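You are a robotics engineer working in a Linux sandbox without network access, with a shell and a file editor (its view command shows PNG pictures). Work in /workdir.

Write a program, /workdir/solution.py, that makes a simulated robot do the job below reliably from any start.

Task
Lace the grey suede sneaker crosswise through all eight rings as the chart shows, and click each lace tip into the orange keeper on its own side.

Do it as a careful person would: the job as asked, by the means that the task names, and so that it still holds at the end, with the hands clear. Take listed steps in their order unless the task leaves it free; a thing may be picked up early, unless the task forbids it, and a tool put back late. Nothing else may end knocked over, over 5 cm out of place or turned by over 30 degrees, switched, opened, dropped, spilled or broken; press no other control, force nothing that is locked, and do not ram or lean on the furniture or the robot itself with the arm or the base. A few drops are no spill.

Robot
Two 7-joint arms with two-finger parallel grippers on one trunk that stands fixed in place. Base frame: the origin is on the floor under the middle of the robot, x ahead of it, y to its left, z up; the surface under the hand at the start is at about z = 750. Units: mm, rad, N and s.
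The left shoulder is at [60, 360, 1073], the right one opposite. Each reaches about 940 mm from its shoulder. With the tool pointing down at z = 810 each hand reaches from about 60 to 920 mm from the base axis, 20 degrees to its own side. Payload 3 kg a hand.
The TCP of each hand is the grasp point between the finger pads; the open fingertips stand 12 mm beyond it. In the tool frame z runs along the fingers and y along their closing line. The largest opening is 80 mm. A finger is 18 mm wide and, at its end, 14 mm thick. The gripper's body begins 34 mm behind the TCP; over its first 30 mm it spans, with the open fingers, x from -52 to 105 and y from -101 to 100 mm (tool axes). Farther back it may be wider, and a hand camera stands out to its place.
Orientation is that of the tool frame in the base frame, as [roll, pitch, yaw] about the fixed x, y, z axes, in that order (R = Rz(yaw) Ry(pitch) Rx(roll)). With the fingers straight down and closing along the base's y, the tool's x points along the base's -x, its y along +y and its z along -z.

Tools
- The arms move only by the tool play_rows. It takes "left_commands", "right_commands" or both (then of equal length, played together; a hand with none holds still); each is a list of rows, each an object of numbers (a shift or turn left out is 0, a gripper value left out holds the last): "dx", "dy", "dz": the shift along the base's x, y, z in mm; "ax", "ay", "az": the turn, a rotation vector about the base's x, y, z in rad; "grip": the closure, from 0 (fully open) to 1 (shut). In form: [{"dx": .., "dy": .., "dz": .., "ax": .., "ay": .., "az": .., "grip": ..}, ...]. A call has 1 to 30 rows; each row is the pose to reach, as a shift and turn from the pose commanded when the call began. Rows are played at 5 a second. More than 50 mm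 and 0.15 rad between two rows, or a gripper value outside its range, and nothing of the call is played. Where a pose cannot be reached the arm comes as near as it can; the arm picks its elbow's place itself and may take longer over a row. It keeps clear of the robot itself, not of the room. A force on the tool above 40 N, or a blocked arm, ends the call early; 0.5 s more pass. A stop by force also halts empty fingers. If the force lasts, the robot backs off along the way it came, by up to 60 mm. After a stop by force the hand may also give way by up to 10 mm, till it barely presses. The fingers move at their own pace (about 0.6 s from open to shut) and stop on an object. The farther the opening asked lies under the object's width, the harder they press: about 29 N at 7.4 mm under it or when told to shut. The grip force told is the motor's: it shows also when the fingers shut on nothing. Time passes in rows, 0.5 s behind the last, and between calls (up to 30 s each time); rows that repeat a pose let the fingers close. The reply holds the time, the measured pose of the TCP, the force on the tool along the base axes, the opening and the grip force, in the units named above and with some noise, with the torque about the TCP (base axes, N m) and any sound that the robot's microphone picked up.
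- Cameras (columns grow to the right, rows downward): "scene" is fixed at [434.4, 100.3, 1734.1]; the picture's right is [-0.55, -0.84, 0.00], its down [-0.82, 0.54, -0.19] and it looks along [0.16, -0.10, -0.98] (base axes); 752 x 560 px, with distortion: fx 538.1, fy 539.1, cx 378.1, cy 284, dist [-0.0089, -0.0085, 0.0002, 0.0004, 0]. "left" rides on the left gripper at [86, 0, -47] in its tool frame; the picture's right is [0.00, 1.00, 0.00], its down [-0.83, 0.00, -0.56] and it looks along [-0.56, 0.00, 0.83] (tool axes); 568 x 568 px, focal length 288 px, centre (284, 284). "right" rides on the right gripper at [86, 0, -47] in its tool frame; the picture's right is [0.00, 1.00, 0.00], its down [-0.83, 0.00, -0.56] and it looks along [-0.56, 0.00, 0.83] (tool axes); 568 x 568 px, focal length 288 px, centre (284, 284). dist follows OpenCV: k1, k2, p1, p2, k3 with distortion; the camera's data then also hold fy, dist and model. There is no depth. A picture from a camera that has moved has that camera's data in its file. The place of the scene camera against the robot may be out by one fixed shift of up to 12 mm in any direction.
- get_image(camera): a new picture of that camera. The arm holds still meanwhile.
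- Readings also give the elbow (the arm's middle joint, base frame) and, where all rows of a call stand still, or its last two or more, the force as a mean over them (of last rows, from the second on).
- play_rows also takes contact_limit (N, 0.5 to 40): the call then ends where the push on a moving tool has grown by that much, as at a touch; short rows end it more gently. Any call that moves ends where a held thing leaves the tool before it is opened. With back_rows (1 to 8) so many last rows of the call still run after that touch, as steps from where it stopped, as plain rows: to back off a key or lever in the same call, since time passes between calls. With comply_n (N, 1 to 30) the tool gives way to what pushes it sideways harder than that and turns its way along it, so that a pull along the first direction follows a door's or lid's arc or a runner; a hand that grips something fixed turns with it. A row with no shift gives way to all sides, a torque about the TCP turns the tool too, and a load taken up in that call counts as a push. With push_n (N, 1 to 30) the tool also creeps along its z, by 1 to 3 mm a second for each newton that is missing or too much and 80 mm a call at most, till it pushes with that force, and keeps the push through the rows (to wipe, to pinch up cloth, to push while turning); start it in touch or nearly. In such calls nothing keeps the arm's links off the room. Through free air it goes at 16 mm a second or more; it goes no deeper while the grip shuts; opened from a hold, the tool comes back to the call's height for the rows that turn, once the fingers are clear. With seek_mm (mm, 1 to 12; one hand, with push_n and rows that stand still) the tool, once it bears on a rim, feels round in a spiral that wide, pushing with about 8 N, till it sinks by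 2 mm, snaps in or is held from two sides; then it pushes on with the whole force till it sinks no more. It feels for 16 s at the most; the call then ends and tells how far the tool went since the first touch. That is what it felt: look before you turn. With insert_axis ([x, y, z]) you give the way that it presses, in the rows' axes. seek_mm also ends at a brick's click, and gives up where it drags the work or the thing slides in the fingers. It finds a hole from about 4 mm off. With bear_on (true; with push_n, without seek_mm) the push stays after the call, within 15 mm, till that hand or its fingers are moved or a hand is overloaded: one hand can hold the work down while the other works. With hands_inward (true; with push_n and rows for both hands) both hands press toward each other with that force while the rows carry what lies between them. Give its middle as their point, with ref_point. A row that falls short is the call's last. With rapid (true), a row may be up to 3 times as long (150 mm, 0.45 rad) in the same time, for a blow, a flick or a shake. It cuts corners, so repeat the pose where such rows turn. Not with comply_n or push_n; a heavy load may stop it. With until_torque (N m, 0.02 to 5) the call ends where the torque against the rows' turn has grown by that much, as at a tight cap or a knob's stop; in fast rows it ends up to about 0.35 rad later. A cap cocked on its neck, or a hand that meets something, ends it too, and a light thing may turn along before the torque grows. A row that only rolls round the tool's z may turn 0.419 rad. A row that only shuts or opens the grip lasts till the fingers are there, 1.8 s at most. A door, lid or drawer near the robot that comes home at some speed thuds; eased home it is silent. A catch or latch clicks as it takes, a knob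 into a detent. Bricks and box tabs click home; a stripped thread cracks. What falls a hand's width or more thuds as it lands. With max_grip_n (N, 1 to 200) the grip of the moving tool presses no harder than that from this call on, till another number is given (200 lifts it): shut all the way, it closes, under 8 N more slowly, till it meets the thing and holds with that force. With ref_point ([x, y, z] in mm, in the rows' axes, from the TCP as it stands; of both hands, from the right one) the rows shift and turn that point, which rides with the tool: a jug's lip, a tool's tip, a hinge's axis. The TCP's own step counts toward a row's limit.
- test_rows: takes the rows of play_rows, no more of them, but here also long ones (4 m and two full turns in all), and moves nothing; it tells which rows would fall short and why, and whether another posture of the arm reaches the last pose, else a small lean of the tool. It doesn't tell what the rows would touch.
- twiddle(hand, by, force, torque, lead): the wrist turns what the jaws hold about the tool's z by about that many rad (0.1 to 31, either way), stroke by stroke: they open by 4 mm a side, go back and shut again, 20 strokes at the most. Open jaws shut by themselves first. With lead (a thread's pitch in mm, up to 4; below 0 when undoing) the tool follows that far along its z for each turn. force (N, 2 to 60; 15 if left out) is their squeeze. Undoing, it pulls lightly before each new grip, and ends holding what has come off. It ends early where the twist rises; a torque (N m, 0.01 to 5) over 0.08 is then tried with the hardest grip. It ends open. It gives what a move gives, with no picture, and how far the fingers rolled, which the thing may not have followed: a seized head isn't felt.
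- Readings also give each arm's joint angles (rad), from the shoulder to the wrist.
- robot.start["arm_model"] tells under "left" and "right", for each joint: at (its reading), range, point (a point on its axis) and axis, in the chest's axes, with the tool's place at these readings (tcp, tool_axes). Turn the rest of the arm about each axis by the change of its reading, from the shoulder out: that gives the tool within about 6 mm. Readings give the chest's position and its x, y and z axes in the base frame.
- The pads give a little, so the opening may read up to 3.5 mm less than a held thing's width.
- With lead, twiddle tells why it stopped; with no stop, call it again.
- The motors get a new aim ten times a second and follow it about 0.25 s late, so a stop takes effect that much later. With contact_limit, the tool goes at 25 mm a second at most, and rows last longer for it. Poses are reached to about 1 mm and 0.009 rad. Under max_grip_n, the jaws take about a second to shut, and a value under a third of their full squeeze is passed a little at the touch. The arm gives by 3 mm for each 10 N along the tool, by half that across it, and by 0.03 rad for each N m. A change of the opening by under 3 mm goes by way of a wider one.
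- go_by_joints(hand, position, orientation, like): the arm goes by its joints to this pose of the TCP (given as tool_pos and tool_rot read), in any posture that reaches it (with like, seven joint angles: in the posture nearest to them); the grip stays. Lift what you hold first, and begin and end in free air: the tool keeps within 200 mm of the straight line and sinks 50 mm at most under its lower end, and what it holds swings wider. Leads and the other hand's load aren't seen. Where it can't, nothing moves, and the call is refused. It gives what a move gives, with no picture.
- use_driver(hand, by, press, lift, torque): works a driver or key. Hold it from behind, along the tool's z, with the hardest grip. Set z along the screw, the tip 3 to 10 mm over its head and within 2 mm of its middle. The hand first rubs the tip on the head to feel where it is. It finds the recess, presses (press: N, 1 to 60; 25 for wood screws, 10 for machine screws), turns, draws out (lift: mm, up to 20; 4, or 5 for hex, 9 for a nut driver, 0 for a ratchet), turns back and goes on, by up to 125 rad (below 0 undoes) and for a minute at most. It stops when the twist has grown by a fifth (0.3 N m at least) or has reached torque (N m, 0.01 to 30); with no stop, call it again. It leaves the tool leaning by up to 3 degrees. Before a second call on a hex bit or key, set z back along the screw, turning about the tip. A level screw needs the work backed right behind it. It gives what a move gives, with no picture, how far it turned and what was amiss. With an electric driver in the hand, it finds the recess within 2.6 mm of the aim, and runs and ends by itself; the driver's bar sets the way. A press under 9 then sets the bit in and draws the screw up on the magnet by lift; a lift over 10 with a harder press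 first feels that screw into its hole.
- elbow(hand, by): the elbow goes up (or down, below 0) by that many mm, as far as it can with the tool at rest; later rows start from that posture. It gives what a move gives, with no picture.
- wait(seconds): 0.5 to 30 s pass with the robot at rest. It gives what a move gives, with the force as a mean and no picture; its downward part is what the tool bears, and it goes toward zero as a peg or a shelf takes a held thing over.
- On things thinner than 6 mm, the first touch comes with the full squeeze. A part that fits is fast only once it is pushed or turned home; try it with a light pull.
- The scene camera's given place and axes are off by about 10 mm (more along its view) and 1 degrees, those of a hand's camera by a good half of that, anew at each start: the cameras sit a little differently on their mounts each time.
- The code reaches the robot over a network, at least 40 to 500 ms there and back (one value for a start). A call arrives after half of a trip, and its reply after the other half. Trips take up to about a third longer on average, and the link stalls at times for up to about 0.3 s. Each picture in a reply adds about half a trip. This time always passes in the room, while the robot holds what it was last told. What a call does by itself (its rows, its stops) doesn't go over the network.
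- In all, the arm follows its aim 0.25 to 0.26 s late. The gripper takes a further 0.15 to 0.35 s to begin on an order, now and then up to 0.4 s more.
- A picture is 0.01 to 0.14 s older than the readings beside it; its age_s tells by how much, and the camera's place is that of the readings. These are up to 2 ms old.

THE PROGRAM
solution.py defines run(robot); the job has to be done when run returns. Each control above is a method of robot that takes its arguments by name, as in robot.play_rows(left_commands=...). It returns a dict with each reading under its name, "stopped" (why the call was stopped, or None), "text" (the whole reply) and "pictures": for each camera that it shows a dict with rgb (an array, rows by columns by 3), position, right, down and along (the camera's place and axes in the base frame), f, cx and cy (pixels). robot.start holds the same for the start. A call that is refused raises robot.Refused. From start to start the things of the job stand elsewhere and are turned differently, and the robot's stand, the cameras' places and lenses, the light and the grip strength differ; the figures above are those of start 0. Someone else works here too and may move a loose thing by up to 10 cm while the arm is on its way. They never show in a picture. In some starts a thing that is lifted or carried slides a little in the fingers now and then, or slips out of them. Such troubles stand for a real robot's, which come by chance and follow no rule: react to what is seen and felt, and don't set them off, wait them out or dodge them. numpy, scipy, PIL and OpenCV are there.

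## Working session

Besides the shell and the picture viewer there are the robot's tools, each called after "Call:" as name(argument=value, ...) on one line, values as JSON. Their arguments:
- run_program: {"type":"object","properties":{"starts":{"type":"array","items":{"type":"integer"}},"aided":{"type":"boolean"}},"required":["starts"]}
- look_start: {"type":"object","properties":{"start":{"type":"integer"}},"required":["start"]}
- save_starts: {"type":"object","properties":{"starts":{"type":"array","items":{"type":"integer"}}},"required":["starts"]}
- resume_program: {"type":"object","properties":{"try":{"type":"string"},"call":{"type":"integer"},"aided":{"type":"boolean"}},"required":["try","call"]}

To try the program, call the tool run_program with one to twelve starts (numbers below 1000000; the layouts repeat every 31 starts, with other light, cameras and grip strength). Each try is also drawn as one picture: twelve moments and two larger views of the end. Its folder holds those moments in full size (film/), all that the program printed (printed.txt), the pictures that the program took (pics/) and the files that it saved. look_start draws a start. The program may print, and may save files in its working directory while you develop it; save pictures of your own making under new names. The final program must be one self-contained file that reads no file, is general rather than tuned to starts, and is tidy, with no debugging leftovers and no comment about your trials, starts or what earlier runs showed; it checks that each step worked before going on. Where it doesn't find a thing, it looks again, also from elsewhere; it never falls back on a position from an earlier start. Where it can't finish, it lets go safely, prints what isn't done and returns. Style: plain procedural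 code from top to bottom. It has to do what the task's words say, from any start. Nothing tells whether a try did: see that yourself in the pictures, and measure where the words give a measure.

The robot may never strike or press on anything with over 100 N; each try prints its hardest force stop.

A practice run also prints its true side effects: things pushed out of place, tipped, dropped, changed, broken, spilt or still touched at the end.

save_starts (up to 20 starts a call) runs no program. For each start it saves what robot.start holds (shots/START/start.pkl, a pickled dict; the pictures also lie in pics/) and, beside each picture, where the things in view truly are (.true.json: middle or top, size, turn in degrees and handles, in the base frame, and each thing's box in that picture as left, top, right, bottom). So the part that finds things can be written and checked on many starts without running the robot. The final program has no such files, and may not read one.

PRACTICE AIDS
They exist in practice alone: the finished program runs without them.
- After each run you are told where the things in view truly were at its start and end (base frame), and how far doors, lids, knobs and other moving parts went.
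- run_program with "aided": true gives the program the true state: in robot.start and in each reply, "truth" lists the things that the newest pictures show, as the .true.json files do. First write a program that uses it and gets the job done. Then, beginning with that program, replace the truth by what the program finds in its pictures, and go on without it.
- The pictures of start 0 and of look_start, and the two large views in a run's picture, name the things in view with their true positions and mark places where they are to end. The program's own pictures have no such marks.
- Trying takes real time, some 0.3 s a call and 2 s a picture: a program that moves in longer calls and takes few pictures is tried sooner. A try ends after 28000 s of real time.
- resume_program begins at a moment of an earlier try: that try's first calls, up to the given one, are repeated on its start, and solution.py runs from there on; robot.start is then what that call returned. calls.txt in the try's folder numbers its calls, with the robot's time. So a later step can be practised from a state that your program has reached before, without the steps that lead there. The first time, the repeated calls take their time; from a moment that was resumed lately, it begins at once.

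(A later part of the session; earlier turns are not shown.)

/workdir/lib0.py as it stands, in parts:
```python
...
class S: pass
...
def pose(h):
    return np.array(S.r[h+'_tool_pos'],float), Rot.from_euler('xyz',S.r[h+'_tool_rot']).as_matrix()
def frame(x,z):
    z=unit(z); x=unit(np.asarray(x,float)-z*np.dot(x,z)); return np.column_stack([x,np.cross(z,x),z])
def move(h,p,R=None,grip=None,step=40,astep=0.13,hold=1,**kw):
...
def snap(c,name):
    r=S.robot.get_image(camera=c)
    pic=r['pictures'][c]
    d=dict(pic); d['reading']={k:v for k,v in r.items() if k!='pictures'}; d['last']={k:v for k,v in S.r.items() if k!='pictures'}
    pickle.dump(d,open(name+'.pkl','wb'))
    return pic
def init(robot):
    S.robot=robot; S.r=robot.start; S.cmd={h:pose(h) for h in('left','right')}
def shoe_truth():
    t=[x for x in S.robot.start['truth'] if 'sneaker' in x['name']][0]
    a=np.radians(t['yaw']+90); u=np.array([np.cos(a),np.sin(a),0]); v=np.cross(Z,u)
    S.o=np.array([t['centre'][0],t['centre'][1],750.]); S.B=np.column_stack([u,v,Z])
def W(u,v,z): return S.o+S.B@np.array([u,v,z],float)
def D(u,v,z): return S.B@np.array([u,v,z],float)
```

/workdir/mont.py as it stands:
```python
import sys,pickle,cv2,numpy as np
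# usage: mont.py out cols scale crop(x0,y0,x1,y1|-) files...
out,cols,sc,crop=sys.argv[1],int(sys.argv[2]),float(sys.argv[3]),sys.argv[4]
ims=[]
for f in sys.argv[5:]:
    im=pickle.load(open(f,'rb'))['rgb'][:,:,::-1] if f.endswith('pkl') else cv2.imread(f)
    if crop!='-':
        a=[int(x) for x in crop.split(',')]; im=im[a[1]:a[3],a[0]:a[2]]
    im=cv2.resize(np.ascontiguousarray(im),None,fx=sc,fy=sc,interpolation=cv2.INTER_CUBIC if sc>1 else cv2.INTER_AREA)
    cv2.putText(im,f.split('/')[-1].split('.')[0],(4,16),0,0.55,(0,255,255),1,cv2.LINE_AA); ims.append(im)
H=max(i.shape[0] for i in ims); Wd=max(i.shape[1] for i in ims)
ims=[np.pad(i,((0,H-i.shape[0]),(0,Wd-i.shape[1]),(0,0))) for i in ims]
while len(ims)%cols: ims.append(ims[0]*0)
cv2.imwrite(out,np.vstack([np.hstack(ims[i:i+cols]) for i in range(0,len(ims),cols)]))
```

View /workdir/tmp/a.png

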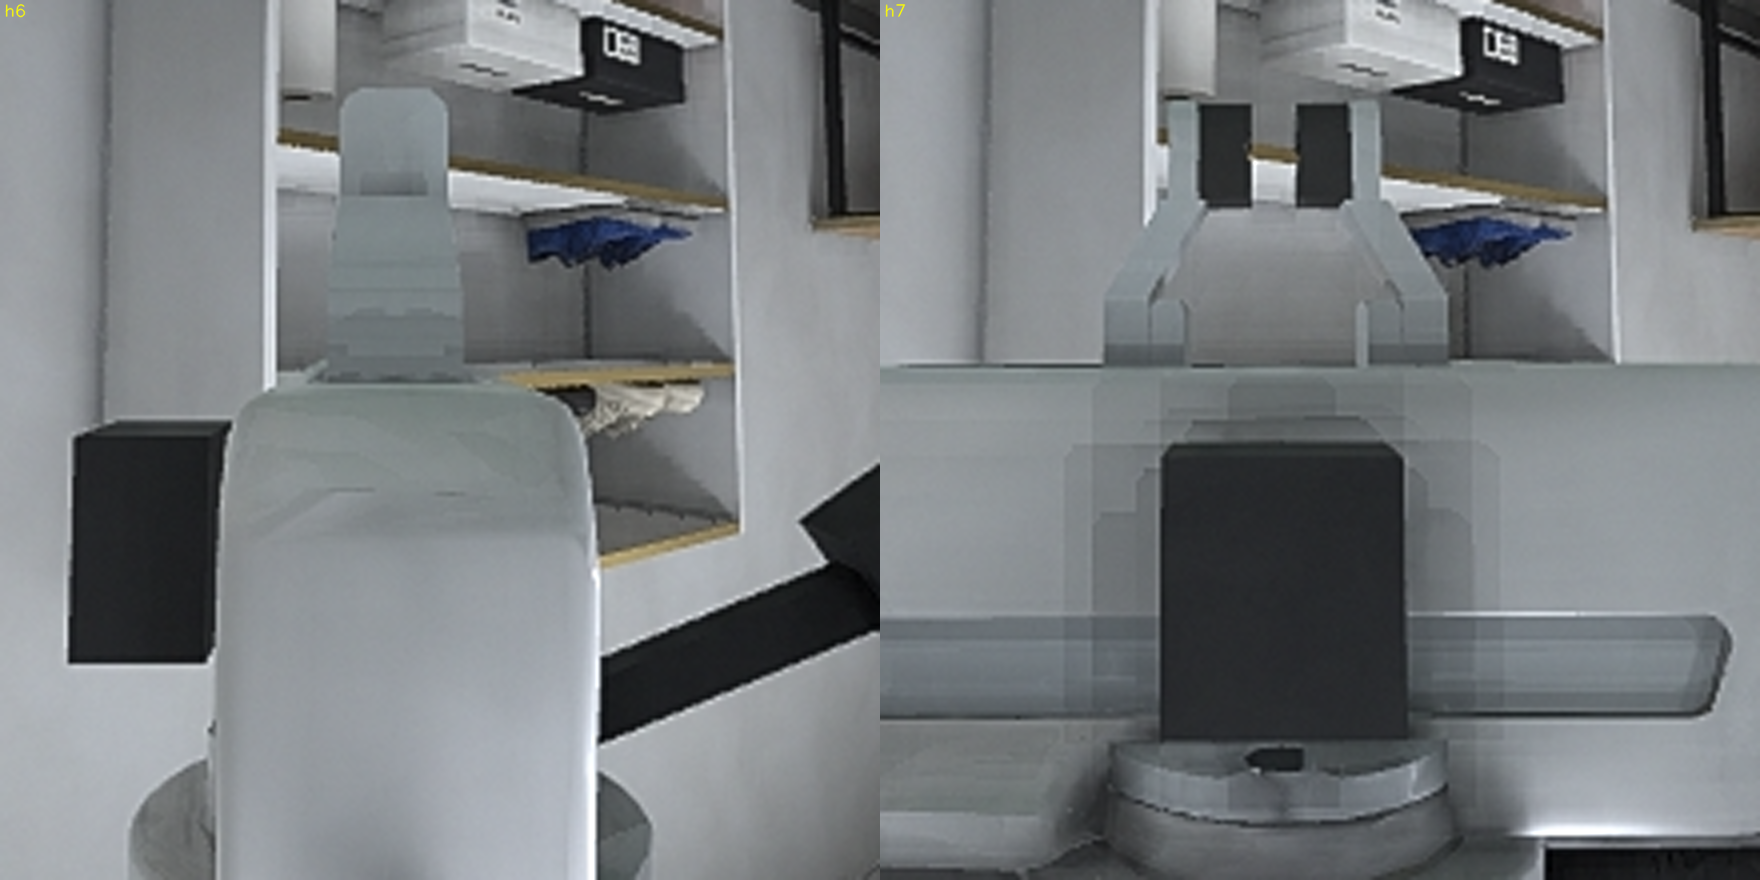

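```bash
cd /workdir; cat > e3.py <<'E'
np.set_printoptions(precision=1,suppress=True)
RU=[-59.3,-33.2,-7.2,18.8]; RZ=[81.4,91.2,99.8,106.1]
def tips():
    out=[]
    for t in S.robot.get_image(camera=S.h)['truth']:
        if 'tip' in t['name']: out.append((S.B.T@(np.array(t['centre'])-S.o),t['yaw']-S.yaw,t['tilt'],t['foot_top_z']))
    return out
def log(n):
    h=S.h; p,R=pose(h)
    print(n,'t',S.r['clock'],'p',S.B.T@(p-S.o),'err',p-S.cmd[h][0],'F',S.r[h+'_force'],'w',S.r[h+'_grip_width'],S.r[h+'_gripper_force'],[ (S.B.T@(np.array(t['centre'])-S.o),t['yaw']-S.yaw,t['tilt']) for t in S.r.get('truth',[]) if 'tip' in t['name']])
def G(w): return 1-w/80
def run(robot):
    init(robot); shoe_truth()
    S.yaw=[x for x in robot.start['truth'] if 'sneaker' in x['name']][0]['yaw']
    mode={-153:'io',-148:'oi',-144:'io',-146:'oi'}[int(S.yaw)]
    h=S.h='left'
    p,R=S.cmd['right']; move('right',p+[-100,-150,60])
    t=[x for x in robot.start['truth'] if 'tip' in x['name']]
    t=min(t,key=lambda x:(np.array(x['centre'])-S.o)@S.B[:,1])
    c=np.array(t['centre']); c[2]=752.5
    d=D(-1,0,0); rear=c-18*d
    g=rear+d*4
    x=Rot.from_rotvec(Z*np.radians(20)).apply(d)
    R=frame(x,-Z); off=np.array([5,0,9.])
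    move(h,g-R@off+Z*200,R,grip=G(25)); log('over')
    move(h,g-R@off+Z*20,R,hold=2); log('near'); snap(h,'b0')
    move(h,g-R@off,R,step=8,hold=2); log('down')
    move(h,g-R@off,R,grip=1,hold=4); log('shut'); snap(h,'b1')
    move(h,g-R@off+Z*130,R,step=20); log('lift'); snap(h,'b2'); log('lift')
    s=1 if mode=='io' else -1
    R=frame(D(0,s,0),D(0.3,0,-1))
    ring=W(RU[0],28,RZ[0])
    def at(dv,dz,du=0): return ring+D(du,s*dv,dz)-R@np.array([9,0,9.])
    if mode=='io':
        move(h,W(-70,-100,130),frame(D(0,s,0),-Z),step=25); log('turn'); snap(h,'b3')
    else:
        move(h,W(-70,0,150),frame(D(-1,0,0),-Z),step=25)
        move(h,W(-70,120,130),frame(D(0,s,0),-Z),step=25); log('turn'); snap(h,'b3')
    move(h,at(-33,20),R,step=20); log('above')
    move(h,at(-33,0),R,step=6,hold=2); log('before'); snap(h,'b4')
    move(h,at(-3,0),R,step=5,hold=2); log('in'); snap(h,'b5')
    move(h,at(-3,0),R,grip=G(16),hold=4); log('open'); snap(h,'b6')
    move(h,at(-3,30),R,step=8,hold=2); log('up'); snap(h,'b7')
    move(h,at(-3,50),frame(D(-1,0,0),-Z),step=8,hold=2); log('up'); snap(h,'b8'); log('end')
E
cat lib0.py e3.py > solution.py
```

```text
(no output)
```

Call:
run_program(starts=[0,1,14,28], aided=true)

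```text
start 0: the program ran to its end; ended at 29 s after 22 calls; force stops 0; side effects: none; picture: runs/006_start0/film.png
truly, at the start (base frame, mm): white shoelace middle [752.0, 16.0, 757.0]; brass lace tip middle [714.0, 116.0, 753.0], turned -153.0 degrees; white shoelace middle [534.0, -96.0, 757.0]; brass lace tip middle [474.0, -7.0, 753.0], turned -153.0 degrees; grey suede sneaker middle [639.0, -31.0, 812.0], turned -153.0 degrees; lacing chart middle [812.0, -266.0, 892.0], turned -125.0 degrees
truly, at the end (base frame, mm): white shoelace middle [752.0, 16.0, 757.0]; brass lace tip middle [714.0, 116.0, 753.0], turned -153.0 degrees; white shoelace middle [563.0, -58.0, 770.0]; brass lace tip middle [645.0, 39.0, 825.0], turned 120.0 degrees; grey suede sneaker middle [639.0, -31.0, 812.0], turned -153.0 degrees; lacing chart middle [812.0, -266.0, 892.0], turned -125.0 degrees; brown card box lid flap middle [884.0, 254.0, 751.0], turned to 0.0 degrees (shut 90.0, open 0.0)
truly, parts that move: brown card box lid flap turns from 90 (shut) to 0 (open) degrees: 0 at the start, 0 to 0 on the way, 0 at the end; brown card box lid turns from 90 (shut) to 0 (open) degrees: 0 at the start, 0 to 0 on the way, 0 at the end; brown card box right lid wing turns from 90 (shut) to 0 (open) degrees: 0 at the start, 0 to 0 on the way, 0 at the end
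w 24.5 0.0 [(array([-96.9, 133.6,   3. ]), 0.0, 90), (array([ -96.3, -136.1,    3. ]), 0.0, 90)]
move left stopped None err [-2.7  1.3  1.1] 0.003
near t 6.2 p [ -80.  -136.2   32.6] err [0. 0. 0.] F [-0.5, -1.0, 0.4] w 24.5 0.1 [(array([-96.9, 133.6,   3. ]), 0.0, 90), (array([ -96.3, -136.1,    3. ]), 0.0, 90)]
move left stopped None err [ 2.3 -1.5  2.1] 0.022
down t 7.8 p [ -75.2 -133.1   13.6] err [0. 0. 0.] F [-1.3, 1.9, 7.0] w 24.5 0.2 [(array([-96.9, 133.6,   3. ]), 0.0, 90), (array([ -96.3, -136.1,    3. ]), 0.0, 90)]
move left stopped None err [ 1.1 -1.   2.7] 0.011
shut t 9.4 p [ -76.2 -133.9   14.2] err [0. 0. 0.] F [-0.9, -0.2, 10.5] w 4.1 29.4 [(array([-96.9, 133.6,   3. ]), 0.0, 90), (array([ -96.8, -141.5,    3. ]), 21.0, 90)]
move left stopped None err [-0.3  2.1 -4.2] 0.035
lift t 11.7 p [ -79.6 -133.7  137.3] err [0. 0. 0.] F [0.2, 0.0, -0.2] w 4.1 29.2 [(array([-96.9, 133.6,   3. ]), 0.0, 90), (array([-100.4, -141.9,  126. ]), 20.0, 91)]
lift t 11.7 p [ -79.6 -133.7  137.3] err [0. 0. 0.] F [0.2, 0.0, -0.2] w 4.1 29.2 [(array([-96.9, 133.6,   3. ]), 0.0, 90), (array([-100.4, -141.9,  126. ]), 20.0, 91)]
turn t 15.6 p [ -69.7 -100.6  127.3] err [-0.4 -0.6 -2.7] F [-0.3, 0.1, -0.5] w 4.1 28.8 [(array([-96.9, 133.6,   3. ]), 0.0, 90), (array([-70.4, -78.6, 115. ]), 270.0, 90)]
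above t 17.5 p [-61.6 -13.6 109.5] err [ 0.5 -0.1 -0.5] F [0.0, -0.9, -0.9] w 4.1 29.0 [(array([-96.9, 133.6,   3. ]), 0.0, 90), (array([-58.5,   8.5,  98. ]), 270.0, 90)]
before t 19.3 p [-61.3 -14.7  89.2] err [-0.3 -0.8 -0.8] F [0.8, -0.4, 0.7] w 4.1 29.1 [(array([-96.9, 133.6,   3. ]), 0.0, 90), (array([-58.1,   7.1,  78. ]), 270.0, 92)]
in t 21.6 p [-62.4  14.8  89.4] err [-1.3 -0.1 -0.6] F [-2.9, 0.6, 2.4] w 4.1 29.0 [(array([-96.9, 133.6,   3. ]), 0.0, 90), (array([-59.6,  37.1,  79. ]), 270.0, 95)]
open t 23.5 p [-62.8  15.6  89.1] err [-0.8  0.6 -0.9] F [0.3, 0.2, -0.5] w 16.2 0.0 [(array([-96.9, 133.6,   3. ]), 0.0, 90), (array([-59.6,  37.1,  75. ]), 273.0, 69)]
up t 25.4 p [-61.7  15.4 118.9] err [-0.5 -0.4 -1.1] F [-0.6, 0.4, -0.7] w 16.2 0.0 [(array([-96.9, 133.6,   3. ]), 0.0, 90), (array([-59.6,  37.1,  75. ]), 273.0, 69)]
up t 29.1 p [-62.7  15.  138. ] err [-1.3  0.3 -2. ] F [0.3, 0.1, 0.9] w 16.2 0.0 [(array([-96.9, 133.6,   3. ]), 0.0, 90), (array([-59.6,  37.1,  75. ]), 273.0, 69)]
end t 29.1 p [-62.7  15.  138. ] err [-1.3  0.3 -2. ] F [0.3, 0.1, 0.9] w 16.2 0.0 [(array([-96.9, 133.6,   3. ]), 0.0, 90), (array([-59.6,  37.1,  75. ]), 273.0, 69)]

start 1: the program ran to its end; ended at 39 s after 23 calls; force stops 0; side effects: none; picture: runs/006_start1/film.png
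truly, at the start (base frame, mm): white shoelace middle [743.0, -25.0, 757.0]; brass lace tip middle [696.0, 71.0, 753.0], turned -148.0 degrees; white shoelace middle [535.0, -157.0, 757.0]; brass lace tip middle [468.0, -73.0, 753.0], turned -148.0 degrees; grey suede sneaker middle [634.0, -83.0, 812.0], turned -148.0 degrees; lacing chart middle [851.0, -327.0, 892.0], turned -141.0 degrees; brown card box lid flap middle [919.0, 219.0, 751.0], turned to 0.0 degrees (shut 90.0, open 0.0)
truly, at the end (base frame, mm): white shoelace middle [743.0, -26.0, 757.0]; brass lace tip middle [696.0, 71.0, 753.0], turned -148.0 degrees; white shoelace middle [581.0, -74.0, 782.0]; brass lace tip middle [620.0, -20.0, 828.0], turned -59.0 degrees; grey suede sneaker middle [634.0, -83.0, 812.0], turned -148.0 degrees; brown card box lid flap middle [919.0, 219.0, 751.0], turned to 0.0 degrees (shut 90.0, open 0.0); lacing chart middle [851.0, -327.0, 892.0], turned -141.0 degrees
truly, parts that move: brown card box lid flap turns from 90 (shut) to 0 (open) degrees: 0 at the start, 0 to 0 on the way, 0 at the end; brown card box lid turns from 90 (shut) to 0 (open) degrees: 0 at the start, 0 to 0 on the way, 0 at the end; brown card box right lid wing turns from 90 (shut) to 0 (open) degrees: 0 at the start, 0 to 0 on the way, 0 at the end; brown card box left lid wing turns from 90 (shut) to 0 (open) degrees: 0 at the start, 0 to 0 on the way, 0 at the end
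over t 5.1 p [ -77.2 -135.   210.6] err [-0.8 -1.1 -0.9] F [-0.4, -0.6, 0.5] w 24.9 0.2 [(array([-97.7, 134.2,   3. ]), 0.0, 90), (array([ -96.4, -135.5,    3. ]), 0.0, 90)]
near t 7.4 p [ -79.2 -132.8   31.4] err [ 0.   1.8 -0.1] F [-0.2, 0.0, 0.0] w 24.9 0.2 [(array([-97.7, 134.2,   3. ]), 0.0, 90), (array([ -96.4, -135.5,    3. ]), 0.0, 90)]
down t 9.7 p [ -77.9 -135.2   12.3] err [-1.3 -0.6  0.8] F [-3.1, -1.2, 3.2] w 24.9 0.0 [(array([-97.7, 134.2,   3. ]), 0.0, 90), (array([ -96.4, -135.5,    3. ]), 0.0, 90)]
shut t 12.0 p [ -77.7 -135.1   12.2] err [-1.2 -0.7  0.7] F [-2.8, -0.8, 2.6] w 4.4 26.5 [(array([-97.7, 134.2,   3. ]), 0.0, 90), (array([ -95.7, -141.8,    4. ]), 21.0, 95)]
lift t 14.9 p [ -78.6 -135.   141.3] err [-1.5  0.1 -0.2] F [-1.1, -0.8, -0.1] w 4.1 26.4 [(array([-97.7, 134.2,   3. ]), 0.0, 90), (array([ -96.6, -141.3,  133. ]), 20.0, 96)]
lift t 14.9 p [ -78.6 -135.   141.3] err [-1.5  0.1 -0.2] F [-1.1, -0.8, -0.1] w 4.1 26.4 [(array([-97.7, 134.2,   3. ]), 0.0, 90), (array([ -96.6, -141.3,  133. ]), 20.0, 96)]
turn t 21.4 p [-71.  120.4 129.4] err [-0.2  1.  -0.6] F [-0.2, 0.6, -0.2] w 4.1 26.4 [(array([-97.7, 134.2,   3. ]), 0.0, 90), (array([-71.2, 101.1, 121. ]), 90.0, 95)]
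above t 23.6 p [-62.1  69.1 110.6] err [-0.9 -0.3  0.6] F [0.3, -0.1, 0.0] w 4.1 26.3 [(array([-97.7, 134.2,   3. ]), 0.0, 90), (array([-60. ,  49.3, 103. ]), 90.0, 95)]
before t 25.6 p [-62.7  70.1  90.8] err [-0.4  0.7  0.8] F [-0.1, 0.2, 0.0] w 4.1 25.5 [(array([-97.7, 134.2,   3. ]), 0.0, 90), (array([-60.3,  50.7,  83. ]), 90.0, 95)]
in t 28.6 p [-61.4  40.7  89.7] err [ 0.9 -0.1 -0.3] F [-0.5, -0.8, 0.0] w 4.1 26.7 [(array([-97.7, 134.2,   3. ]), 0.0, 90), (array([-59.5,  21.8,  82. ]), 90.0, 95)]
open t 31.3 p [-61.3  40.8  89.7] err [ 1.  -0.1 -0.3] F [-0.7, -0.2, 0.3] w 16.5 0.0 [(array([-97.7, 134.2,   3. ]), 0.0, 90), (array([-60.8,  21.5,  78. ]), 89.0, 85)]
up t 33.9 p [-61.3  40.  119.7] err [ 0.3 -0.5 -0.3] F [-0.1, 0.7, -0.4] w 16.5 0.0 [(array([-97.7, 134.2,   3. ]), 0.0, 90), (array([-60.8,  21.5,  78. ]), 89.0, 85)]
up t 38.3 p [-61.8  39.7 140.9] err [-0.2 -0.3  0.9] F [-0.2, -0.2, 0.1] w 16.5 0.0 [(array([-97.7, 134.2,   3. ]), 0.0, 90), (array([-60.8,  21.5,  78. ]), 89.0, 85)]
end t 38.3 p [-61.8  39.7 140.9] err [-0.2 -0.3  0.9] F [-0.2, -0.2, 0.1] w 16.5 0.0 [(array([-97.7, 134.2,   3. ]), 0.0, 90), (array([-60.8,  21.5,  78. ]), 89.0, 85)]

start 14: the program ran to its end; ended at 31 s after 22 calls; force stops 0; side effects: none; picture: runs/006_start14/film.png
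truly, at the start (base frame, mm): white shoelace middle [719.0, -18.0, 757.0]; brass lace tip middle [667.0, 76.0, 753.0], turned -144.0 degrees; white shoelace middle [521.0, -162.0, 757.0]; brass lace tip middle [448.0, -83.0, 753.0], turned -144.0 degrees; grey suede sneaker middle [615.0, -82.0, 812.0], turned -144.0 degrees; lacing chart middle [869.0, -313.0, 892.0], turned -119.0 degrees
truly, at the end (base frame, mm): white shoelace middle [719.0, -18.0, 757.0]; brass lace tip middle [667.0, 76.0, 753.0], turned -144.0 degrees; white shoelace middle [544.0, -122.0, 770.0]; brass lace tip middle [607.0, -13.0, 827.0], turned 127.0 degrees; grey suede sneaker middle [615.0, -82.0, 812.0], turned -144.0 degrees; lacing chart middle [869.0, -313.0, 892.0], turned -119.0 degrees
move left stopped None err [-0.9 -0.5  3.2] 0.004
over t 4.6 p [ -78.8 -135.   214.7] err [0. 0. 0.] F [-1.0, 0.0, -0.1] w 25.5 0.1 [(array([-97.3, 134.9,   3. ]), 0.0, 90), (array([ -97.4, -135.7,    3. ]), 0.0, 90)]
move left stopped None err [ 1.5 -0.2 -3.1] 0.003
near t 6.6 p [ -77.6 -132.9   28.4] err [0. 0. 0.] F [-0.5, 0.1, 0.1] w 25.5 0.0 [(array([-97.3, 134.9,   3. ]), 0.0, 90), (array([ -97.4, -135.7,    3. ]), 0.0, 90)]
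down t 8.4 p [ -79.8 -135.2   12.2] err [-1.7  0.2  0.7] F [-0.2, 1.2, 3.1] w 25.4 0.1 [(array([-97.3, 134.9,   3. ]), 0.0, 90), (array([ -97.4, -135.7,    3. ]), 0.0, 90)]
shut t 10.4 p [ -79.5 -135.6   12.4] err [-1.8 -0.3  0.9] F [-0.5, -1.0, 2.7] w 4.2 32.1 [(array([-97.3, 134.9,   3. ]), 0.0, 90), (array([ -97.1, -142.1,    3. ]), 20.0, 90)]
lift t 12.8 p [ -80.9 -135.4  140.5] err [-2.5  0.9 -1. ] F [0.8, 0.3, 0.2] w 4.2 32.1 [(array([-97.3, 134.9,   3. ]), 0.0, 90), (array([ -97.9, -141.5,  131. ]), 20.0, 90)]
lift t 12.8 p [ -80.9 -135.4  140.5] err [-2.5  0.9 -1. ] F [0.8, 0.3, 0.2] w 4.2 32.1 [(array([-97.3, 134.9,   3. ]), 0.0, 90), (array([ -97.9, -141.5,  131. ]), 20.0, 90)]
turn t 16.8 p [ -71.8 -100.4  129.4] err [-1.4  1.2 -0.6] F [0.1, 0.3, -0.5] w 4.2 32.5 [(array([-97.3, 134.9,   3. ]), 0.0, 90), (array([-72.2, -82.3, 120. ]), 271.0, 90)]
above t 18.8 p [-61.7 -14.  108. ] err [ 0.1 -0.1 -2. ] F [0.5, -0.1, -0.5] w 4.2 32.3 [(array([-97.3, 134.9,   3. ]), 0.0, 90), (array([-58.7,   4.3,  99. ]), 270.0, 90)]
before t 20.6 p [-63.3 -13.2  90.8] err [-0.2  1.6  0.8] F [-0.8, -1.0, 1.9] w 4.2 31.8 [(array([-97.3, 134.9,   3. ]), 0.0, 90), (array([-60.3,   5.5,  82. ]), 270.0, 90)]
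in t 23.1 p [-63.   15.4  90.8] err [-1.2  0.5  0.8] F [0.0, -0.3, -0.7] w 4.2 32.0 [(array([-97.3, 134.9,   3. ]), 0.0, 90), (array([-60.5,  34.1,  82. ]), 270.0, 90)]
open t 25.3 p [-63.   15.4  90.9] err [-1.2  0.5  0.9] F [-0.5, 0.7, -0.1] w 15.9 0.0 [(array([-97.3, 134.9,   3. ]), 0.0, 90), (array([-60.5,  34.1,  77. ]), 271.0, 80)]
up t 27.4 p [-64.4  15.5 119.3] err [-1.9  1.7 -0.7] F [-0.7, 0.5, 0.7] w 15.9 0.0 [(array([-97.3, 134.9,   3. ]), 0.0, 90), (array([-60.5,  34.1,  77. ]), 271.0, 80)]
up t 31.1 p [-62.3  16.2 139.8] err [-0.1  0.4 -0.2] F [0.4, 0.5, -0.2] w 15.9 0.1 [(array([-97.3, 134.9,   3. ]), 0.0, 90), (array([-60.5,  34.1,  77. ]), 271.0, 80)]
end t 31.1 p [-62.3  16.2 139.8] err [-0.1  0.4 -0.2] F [0.4, 0.5, -0.2] w 15.9 0.1 [(array([-97.3, 134.9,   3. ]), 0.0, 90), (array([-60.5,  34.1,  77. ]), 271.0, 80)]

start 28: the program ran to its end; ended at 35 s after 23 calls; force stops 0; side effects: none; picture: runs/006_start28/film.png
truly, at the start (base frame, mm): white shoelace middle [755.0, -44.0, 757.0]; brass lace tip middle [706.0, 52.0, 753.0], turned -146.0 degrees; white shoelace middle [551.0, -180.0, 757.0]; brass lace tip middle [481.0, -98.0, 753.0], turned -146.0 degrees; grey suede sneaker middle [648.0, -104.0, 812.0], turned -146.0 degrees; lacing chart middle [824.0, -334.0, 892.0], turned -136.0 degrees
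truly, at the end (base frame, mm): white shoelace middle [755.0, -44.0, 757.0]; brass lace tip middle [706.0, 52.0, 753.0], turned -146.0 degrees; white shoelace middle [595.0, -97.0, 783.0]; brass lace tip middle [630.0, -40.0, 827.0], turned -76.0 degrees; grey suede sneaker middle [648.0, -104.0, 812.0], turned -146.0 degrees; lacing chart middle [824.0, -334.0, 892.0], turned -136.0 degrees; brown card box lid flap middle [919.0, 219.0, 751.0], turned to 0.0 degrees (shut 90.0, open 0.0)
truly, parts that move: brown card box lid flap turns from 90 (shut) to 0 (open) degrees: 0 at the start, 0 to 0 on the way, 0 at the end; brown card box lid turns from 90 (shut) to 0 (open) degrees: 0 at the start, 0 to 0 on the way, 0 at the end; brown card box right lid wing turns from 90 (shut) to 0 (open) degrees: 0 at the start, 0 to 0 on the way, 0 at the end; brown card box left lid wing turns from 90 (shut) to 0 (open) degrees: 0 at the start, 0 to 0 on the way, 0 at the end
over t 4.5 p [ -79.6 -132.8  211.2] err [ 0.5  0.2 -0.3] F [0.1, -0.3, -0.8] w 24.8 0.0 [(array([-96.9, 135.3,   3. ]), 0.0, 90), (array([ -98.4, -135.1,    3. ]), 0.0, 90)]
near t 6.6 p [ -79.5 -133.    32.3] err [0.4 0.  0.8] F [0.1, -0.4, 0.2] w 24.8 0.1 [(array([-96.9, 135.3,   3. ]), 0.0, 90), (array([ -98.4, -135.1,    3. ]), 0.0, 90)]
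down t 8.7 p [ -79.6 -132.9   12.9] err [0.4 0.2 1.4] F [-0.9, 0.9, 2.0] w 24.8 0.0 [(array([-96.9, 135.3,   3. ]), 0.0, 90), (array([ -98.4, -135.1,    3. ]), 0.0, 90)]
shut t 10.7 p [ -79.7 -133.1   12.5] err [0.2 0.2 1. ] F [-1.8, 0.9, 2.6] w 3.8 44.3 [(array([-96.9, 135.3,   3. ]), 0.0, 90), (array([ -98.1, -140.1,    4. ]), 21.0, 93)]
lift t 13.3 p [ -80.6 -133.7  141.6] err [-0.8  0.6  0.1] F [0.7, -0.1, 1.4] w 3.8 44.0 [(array([-96.9, 135.3,   3. ]), 0.0, 90), (array([ -98.7, -140.9,  133. ]), 21.0, 93)]
lift t 13.3 p [ -80.6 -133.7  141.6] err [-0.8  0.6  0.1] F [0.7, -0.1, 1.4] w 3.8 44.0 [(array([-96.9, 135.3,   3. ]), 0.0, 90), (array([ -98.7, -140.9,  133. ]), 21.0, 93)]
turn t 19.2 p [-69.5 119.9 129.8] err [ 0.2 -0.4 -0.2] F [0.1, 0.4, -0.3] w 3.8 43.9 [(array([-96.9, 135.3,   3. ]), 0.0, 90), (array([-69.9, 100.2, 121. ]), 90.0, 93)]
above t 21.1 p [-61.1  70.7 109.9] err [ 1.  -0.2 -0.1] F [0.0, 0.4, 1.0] w 3.8 44.5 [(array([-96.9, 135.3,   3. ]), 0.0, 90), (array([-58.2,  51.3, 101. ]), 90.0, 93)]
before t 22.9 p [-61.8  69.9  90.1] err [-0.  -0.1  0.1] F [0.5, 0.9, 0.4] w 3.8 43.9 [(array([-96.9, 135.3,   3. ]), 0.0, 90), (array([-58.8,  50.5,  81. ]), 90.0, 93)]
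in t 25.7 p [-61.9  40.3  89.8] err [ 0.2  0.1 -0.2] F [-0.8, 0.0, -0.1] w 3.8 44.2 [(array([-96.9, 135.3,   3. ]), 0.0, 90), (array([-59.5,  20.8,  81. ]), 90.0, 93)]
open t 27.9 p [-61.9  40.3  89.7] err [ 0.2  0.1 -0.3] F [0.7, 0.5, -0.4] w 15.8 0.1 [(array([-96.9, 135.3,   3. ]), 0.0, 90), (array([-63.1,  20.9,  77. ]), 70.0, 79)]
up t 30.1 p [-62.3  39.8 119.9] err [-0.4  0.2 -0.1] F [-0.9, 0.3, 0.2] w 15.8 0.0 [(array([-96.9, 135.3,   3. ]), 0.0, 90), (array([-63.1,  20.9,  77. ]), 70.0, 79)]
up t 34.2 p [-61.9  40.6 139.9] err [ 0.5  0.3 -0.1] F [-0.2, -0.5, -0.7] w 15.8 0.2 [(array([-96.9, 135.3,   3. ]), 0.0, 90), (array([-63.1,  20.9,  77. ]), 70.0, 79)]
end t 34.2 p [-61.9  40.6 139.9] err [ 0.5  0.3 -0.1] F [-0.2, -0.5, -0.7] w 15.8 0.2 [(array([-96.9, 135.3,   3. ]), 0.0, 90), (array([-63.1,  20.9,  77. ]), 70.0, 79)]
```

```bash
cd /workdir; ls runs; python3 mont.py tmp/a.png 3 1 - runs/006_start0/b?.pkl; python3 mont.py tmp/b.png 3 1 - runs/*7_start1/b?.pkl
```

```text
002_start1
004_start0
005_start0
006_start0
006_start1
006_start14
006_start28Traceback (most recent call last):
  File "/workdir/mont.py", line 6, in <module>
    im=pickle.load(open(f,'rb'))['rgb'][:,:,::-1] if f.endswith('pkl') else cv2.imread(f)
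                   ~~~~^^^^^^^^
FileNotFoundError: [Errno 2] No such file or directory: 'runs/*7_start1/b?.pkl'
```

```bash
cd /workdir; python3 mont.py tmp/a.png 4 0.85 - runs/006_start14/b{1,2,3,4,5,6,7,8}.pkl runs/006_start28/b{1,2,3,4,5,6,7,8}.pkl
```

```text
(no output)
```

View /workdir/tmp/a.png

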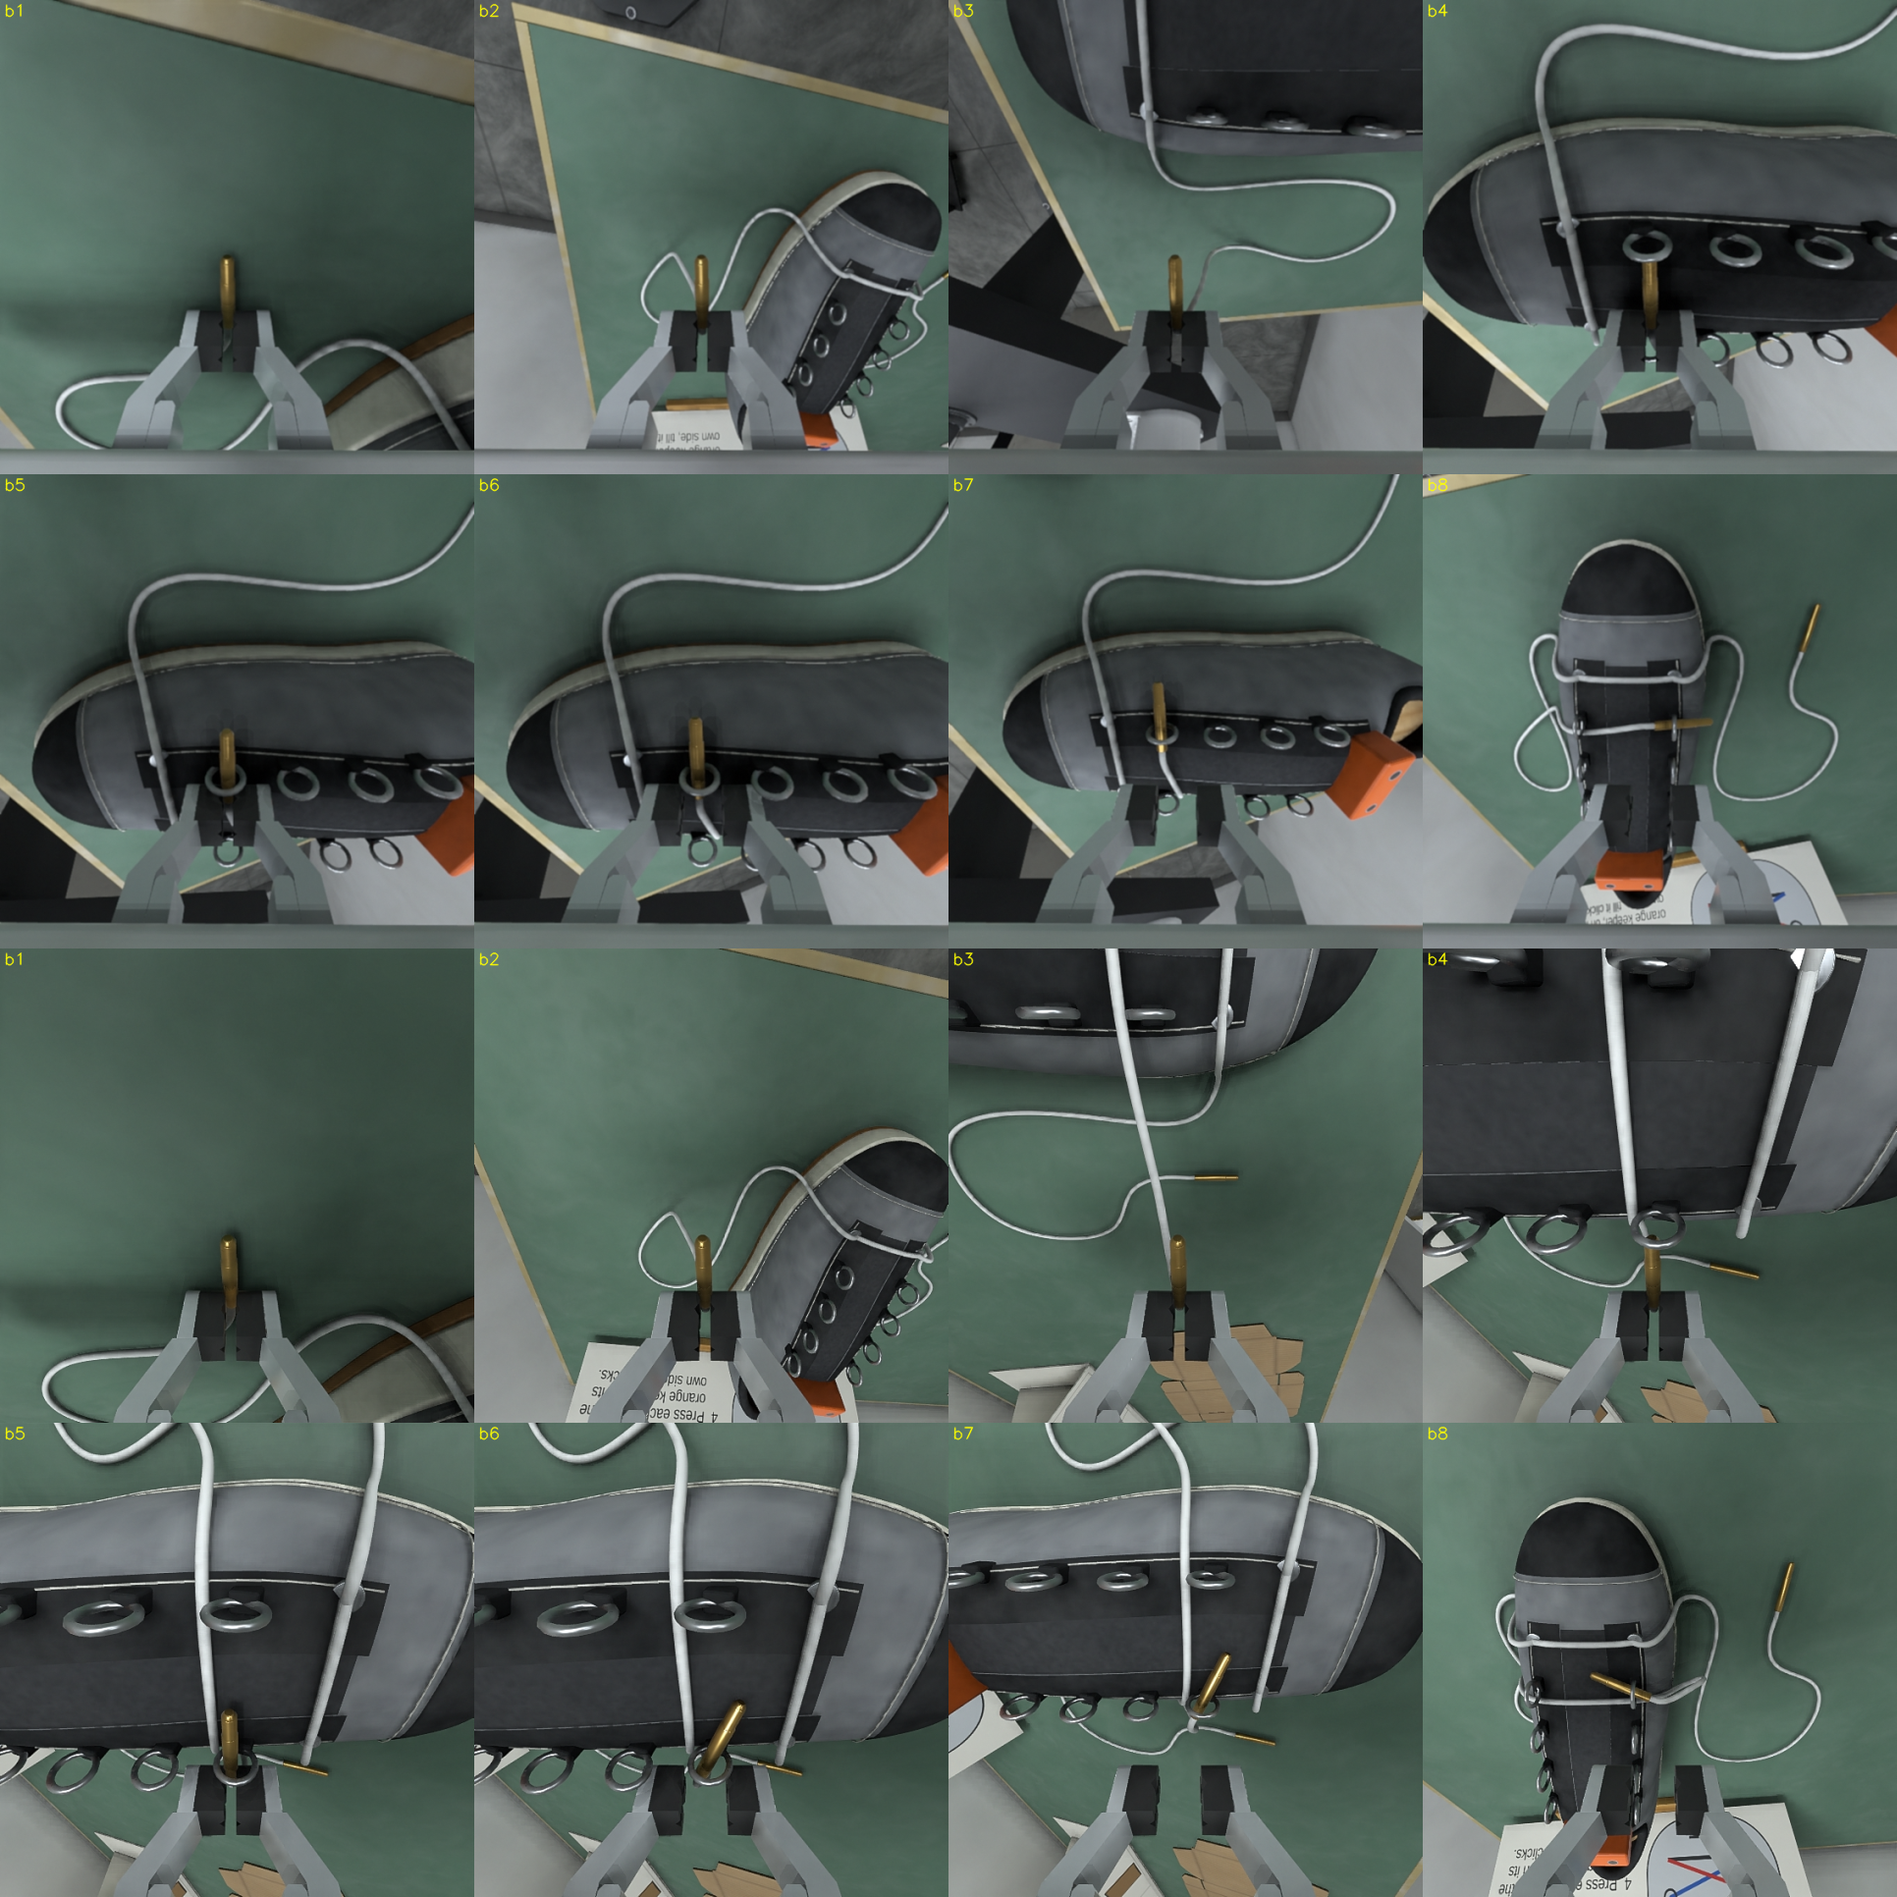

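```bash
cd /workdir; cat > lib1.py <<'E'
import numpy as np, cv2, pickle, time
from scipy.spatial.transform import Rotation as Rot
np.set_printoptions(precision=1,suppress=True,linewidth=200)
Z=np.array([0,0,1.])
class S: pass
LOG=open('log.txt','w')
def P(*a): print(*a,file=LOG,flush=True)
def unit(v): v=np.asarray(v,float); return v/np.linalg.norm(v)
def pose(h):
    return np.array(S.r[h+'_tool_pos'],float), Rot.from_euler('xyz',S.r[h+'_tool_rot']).as_matrix()
def frame(x,z):
    z=unit(z); x=unit(np.asarray(x,float)-z*np.dot(x,z)); return np.column_stack([x,np.cross(z,x),z])
def rot(ax,deg): return Rot.from_rotvec(unit(ax)*np.radians(deg)).as_matrix()
def move(h,p,R=None,grip=None,step=40,astep=0.13,hold=1,**kw):
    p0,R0=pose(h)
    if R is None: R=S.cmd[h][1]
    p=np.asarray(p,float)
    rv=Rot.from_matrix(R@R0.T).as_rotvec()
    n=int(max(1,np.ceil(np.linalg.norm(p-p0)/step),np.ceil(np.linalg.norm(rv)/astep)))
    if n+hold>30:
        move(h,(p+p0)/2,Rot.from_rotvec(rv/2).as_matrix()@R0,grip,step,astep,0,**kw)
        if S.r['stopped']: return S.r
        return move(h,p,R,grip,step,astep,hold,**kw)
    rows=[]
    for i in list(range(1,n+1))+[n]*hold:
        d=(p-p0)*i/n; a=rv*i/n
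        row=dict(dx=d[0],dy=d[1],dz=d[2],ax=a[0],ay=a[1],az=a[2])
        if grip is not None: row['grip']=grip
        rows.append({k:float(v) for k,v in row.items()})
    S.r=S.robot.play_rows(**{h+'_commands':rows},**kw)
    S.cmd[h]=(p,R)
    if S.r['stopped']: P('stopped',S.r['stopped'])
    return S.r
def grip(h,w,hold=0,**kw):
    S.r=S.robot.play_rows(**{h+'_commands':[dict(grip=1-w/80)]*(1+hold)},**kw)
def snap(c,name):
    r=S.robot.get_image(camera=c)
    pic=r['pictures'][c]
    d=dict(pic); d['truth']=r.get('truth'); d['last']={k:v for k,v in S.r.items() if k!='pictures'}
    pickle.dump(d,open(name+'.pkl','wb'))
    S.truth=r.get('truth')
    return pic
def init(robot):
    S.robot=robot; S.r=robot.start
    if 'left_tool_pos' not in S.r: S.r=robot.wait(seconds=0.5)
    S.cmd={h:pose(h) for h in('left','right')}
def shoe_truth(tr=None):
    t=[x for x in (tr or S.robot.start['truth']) if 'sneaker' in x['name']][0]
    S.yaw=t['yaw']
    a=np.radians(t['yaw']+90); u=np.array([np.cos(a),np.sin(a),0]); v=np.cross(Z,u)
    S.o=np.array([t['centre'][0],t['centre'][1],750.]); S.B=np.column_stack([u,v,Z])
def W(u,v,z): return S.o+S.B@np.array([u,v,z],float)
def D(u,v,z): return S.B@np.array([u,v,z],float)
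def L(p): return S.B.T@(np.asarray(p,float)-S.o)
RU=[-59.3,-33.2,-7.2,18.8]; RZ=[81.4,91.2,99.8,106.1]
def log(n):
    h=S.h; p,R=pose(h)
    P(n,'t',S.r['clock'],'p',L(p),'err',p-S.cmd[h][0],np.degrees(Rot.from_matrix(R@S.cmd[h][1].T).as_rotvec()),'F',S.B.T@S.r.get(h+'_mean force',S.r[h+'_force']),'w',S.r[h+'_grip_width'],S.r[h+'_gripper_force'],[ (L(t['centre']).round().tolist(),t['yaw']-S.yaw,t['tilt']) for t in S.r.get('truth',[]) if 'tip' in t['name'] or 'sneak' in t['name']],[l for l in S.r['text'].split('\n') if not l.startswith(('left','right','chest','clock'))])
def G(w): return 1-w/80
E
cat > e4.py <<'E'
def run(robot):
    init(robot); shoe_truth()
    h=S.h='left'
    R=frame(D(0,1,0),D(0.3,0,-1))
    ring=W(RU[0],28,RZ[0])
    g=ring+D(0,20,-6)-R@np.array([0,0,7.])
    move(h,g+Z*30,R,grip=G(16)); log('over')
    for i in range(3):
        S.r=robot.wait(seconds=0.5); log('wait')
    for i in range(4):
        move(h,g+Z*30,R,hold=0); log('corr')
    move(h,g,R,step=10); log('down')
    for i in range(3):
        move(h,g,R,hold=0); log('corr')
    grip(h,0); log('shut'); snap(h,'c0')
    move(h,g+D(0,30,5),R,step=8); log('pull')
    d=unit(D(0,1,1)); q=g+D(0,30,5)
    for k in range(1,12):
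        move(h,q+d*40*k,R,step=20,hold=2,contact_limit=5); log('pull')
        if k in(2,5,8): snap(h,'c%d'%k)
        if S.r['stopped']: break
    snap(h,'c9'); snap('scene','cs'); log('taut')
    p,_=pose(h)
    move(h,p+d*15,R,step=3,hold=3,contact_limit=12); snap(h,'d0');log('more')
    move(h,p-d*30,R); snap(h,'d1'); log('back')
E
cat lib1.py e4.py > solution.py
```

```text
(no output)
```

Call:
resume_program(try="006_start14", call=22, aided=true)

```text
start 14: the program ran to its end; ended at 78 s after 35 calls; force stops 0; side effects: lace tip right is still touched; picture: runs/007_start14/film.png
truly, at the start (base frame, mm): white shoelace middle [719.0, -18.0, 757.0]; brass lace tip middle [667.0, 76.0, 753.0], turned -144.0 degrees; white shoelace middle [521.0, -162.0, 757.0]; brass lace tip middle [448.0, -83.0, 753.0], turned -144.0 degrees; grey suede sneaker middle [615.0, -82.0, 812.0], turned -144.0 degrees; lacing chart middle [869.0, -313.0, 892.0], turned -119.0 degrees
truly, at the end (base frame, mm): white shoelace middle [720.0, -18.0, 757.0]; brass lace tip middle [667.0, 76.0, 753.0], turned -144.0 degrees; white shoelace middle [663.0, 31.0, 884.0]; brass lace tip middle [829.0, 149.0, 1076.0], turned 126.0 degrees; brown card box lid flap middle [954.0, 254.0, 751.0], turned to 0.0 degrees (shut 90.0, open 0.0); brown card box lid middle [1019.0, 318.0, 751.0], turned to 0.0 degrees (shut 90.0, open 0.0); grey suede sneaker middle [615.0, -82.0, 812.0], turned -144.0 degrees
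truly, parts that move: brown card box lid flap turns from 90 (shut) to 0 (open) degrees: 0 at the start, 0 to 0 on the way, 0 at the end; brown card box lid turns from 90 (shut) to 0 (open) degrees: 0 at the start, 0 to 0 on the way, 0 at the end; brown card box right lid wing turns from 90 (shut) to 0 (open) degrees: 0 at the start, 0 to 0 on the way, 0 at the end; brown card box left lid wing turns from 90 (shut) to 0 (open) degrees: 0 at the start, 0 to 0 on the way, 0 at the end
```

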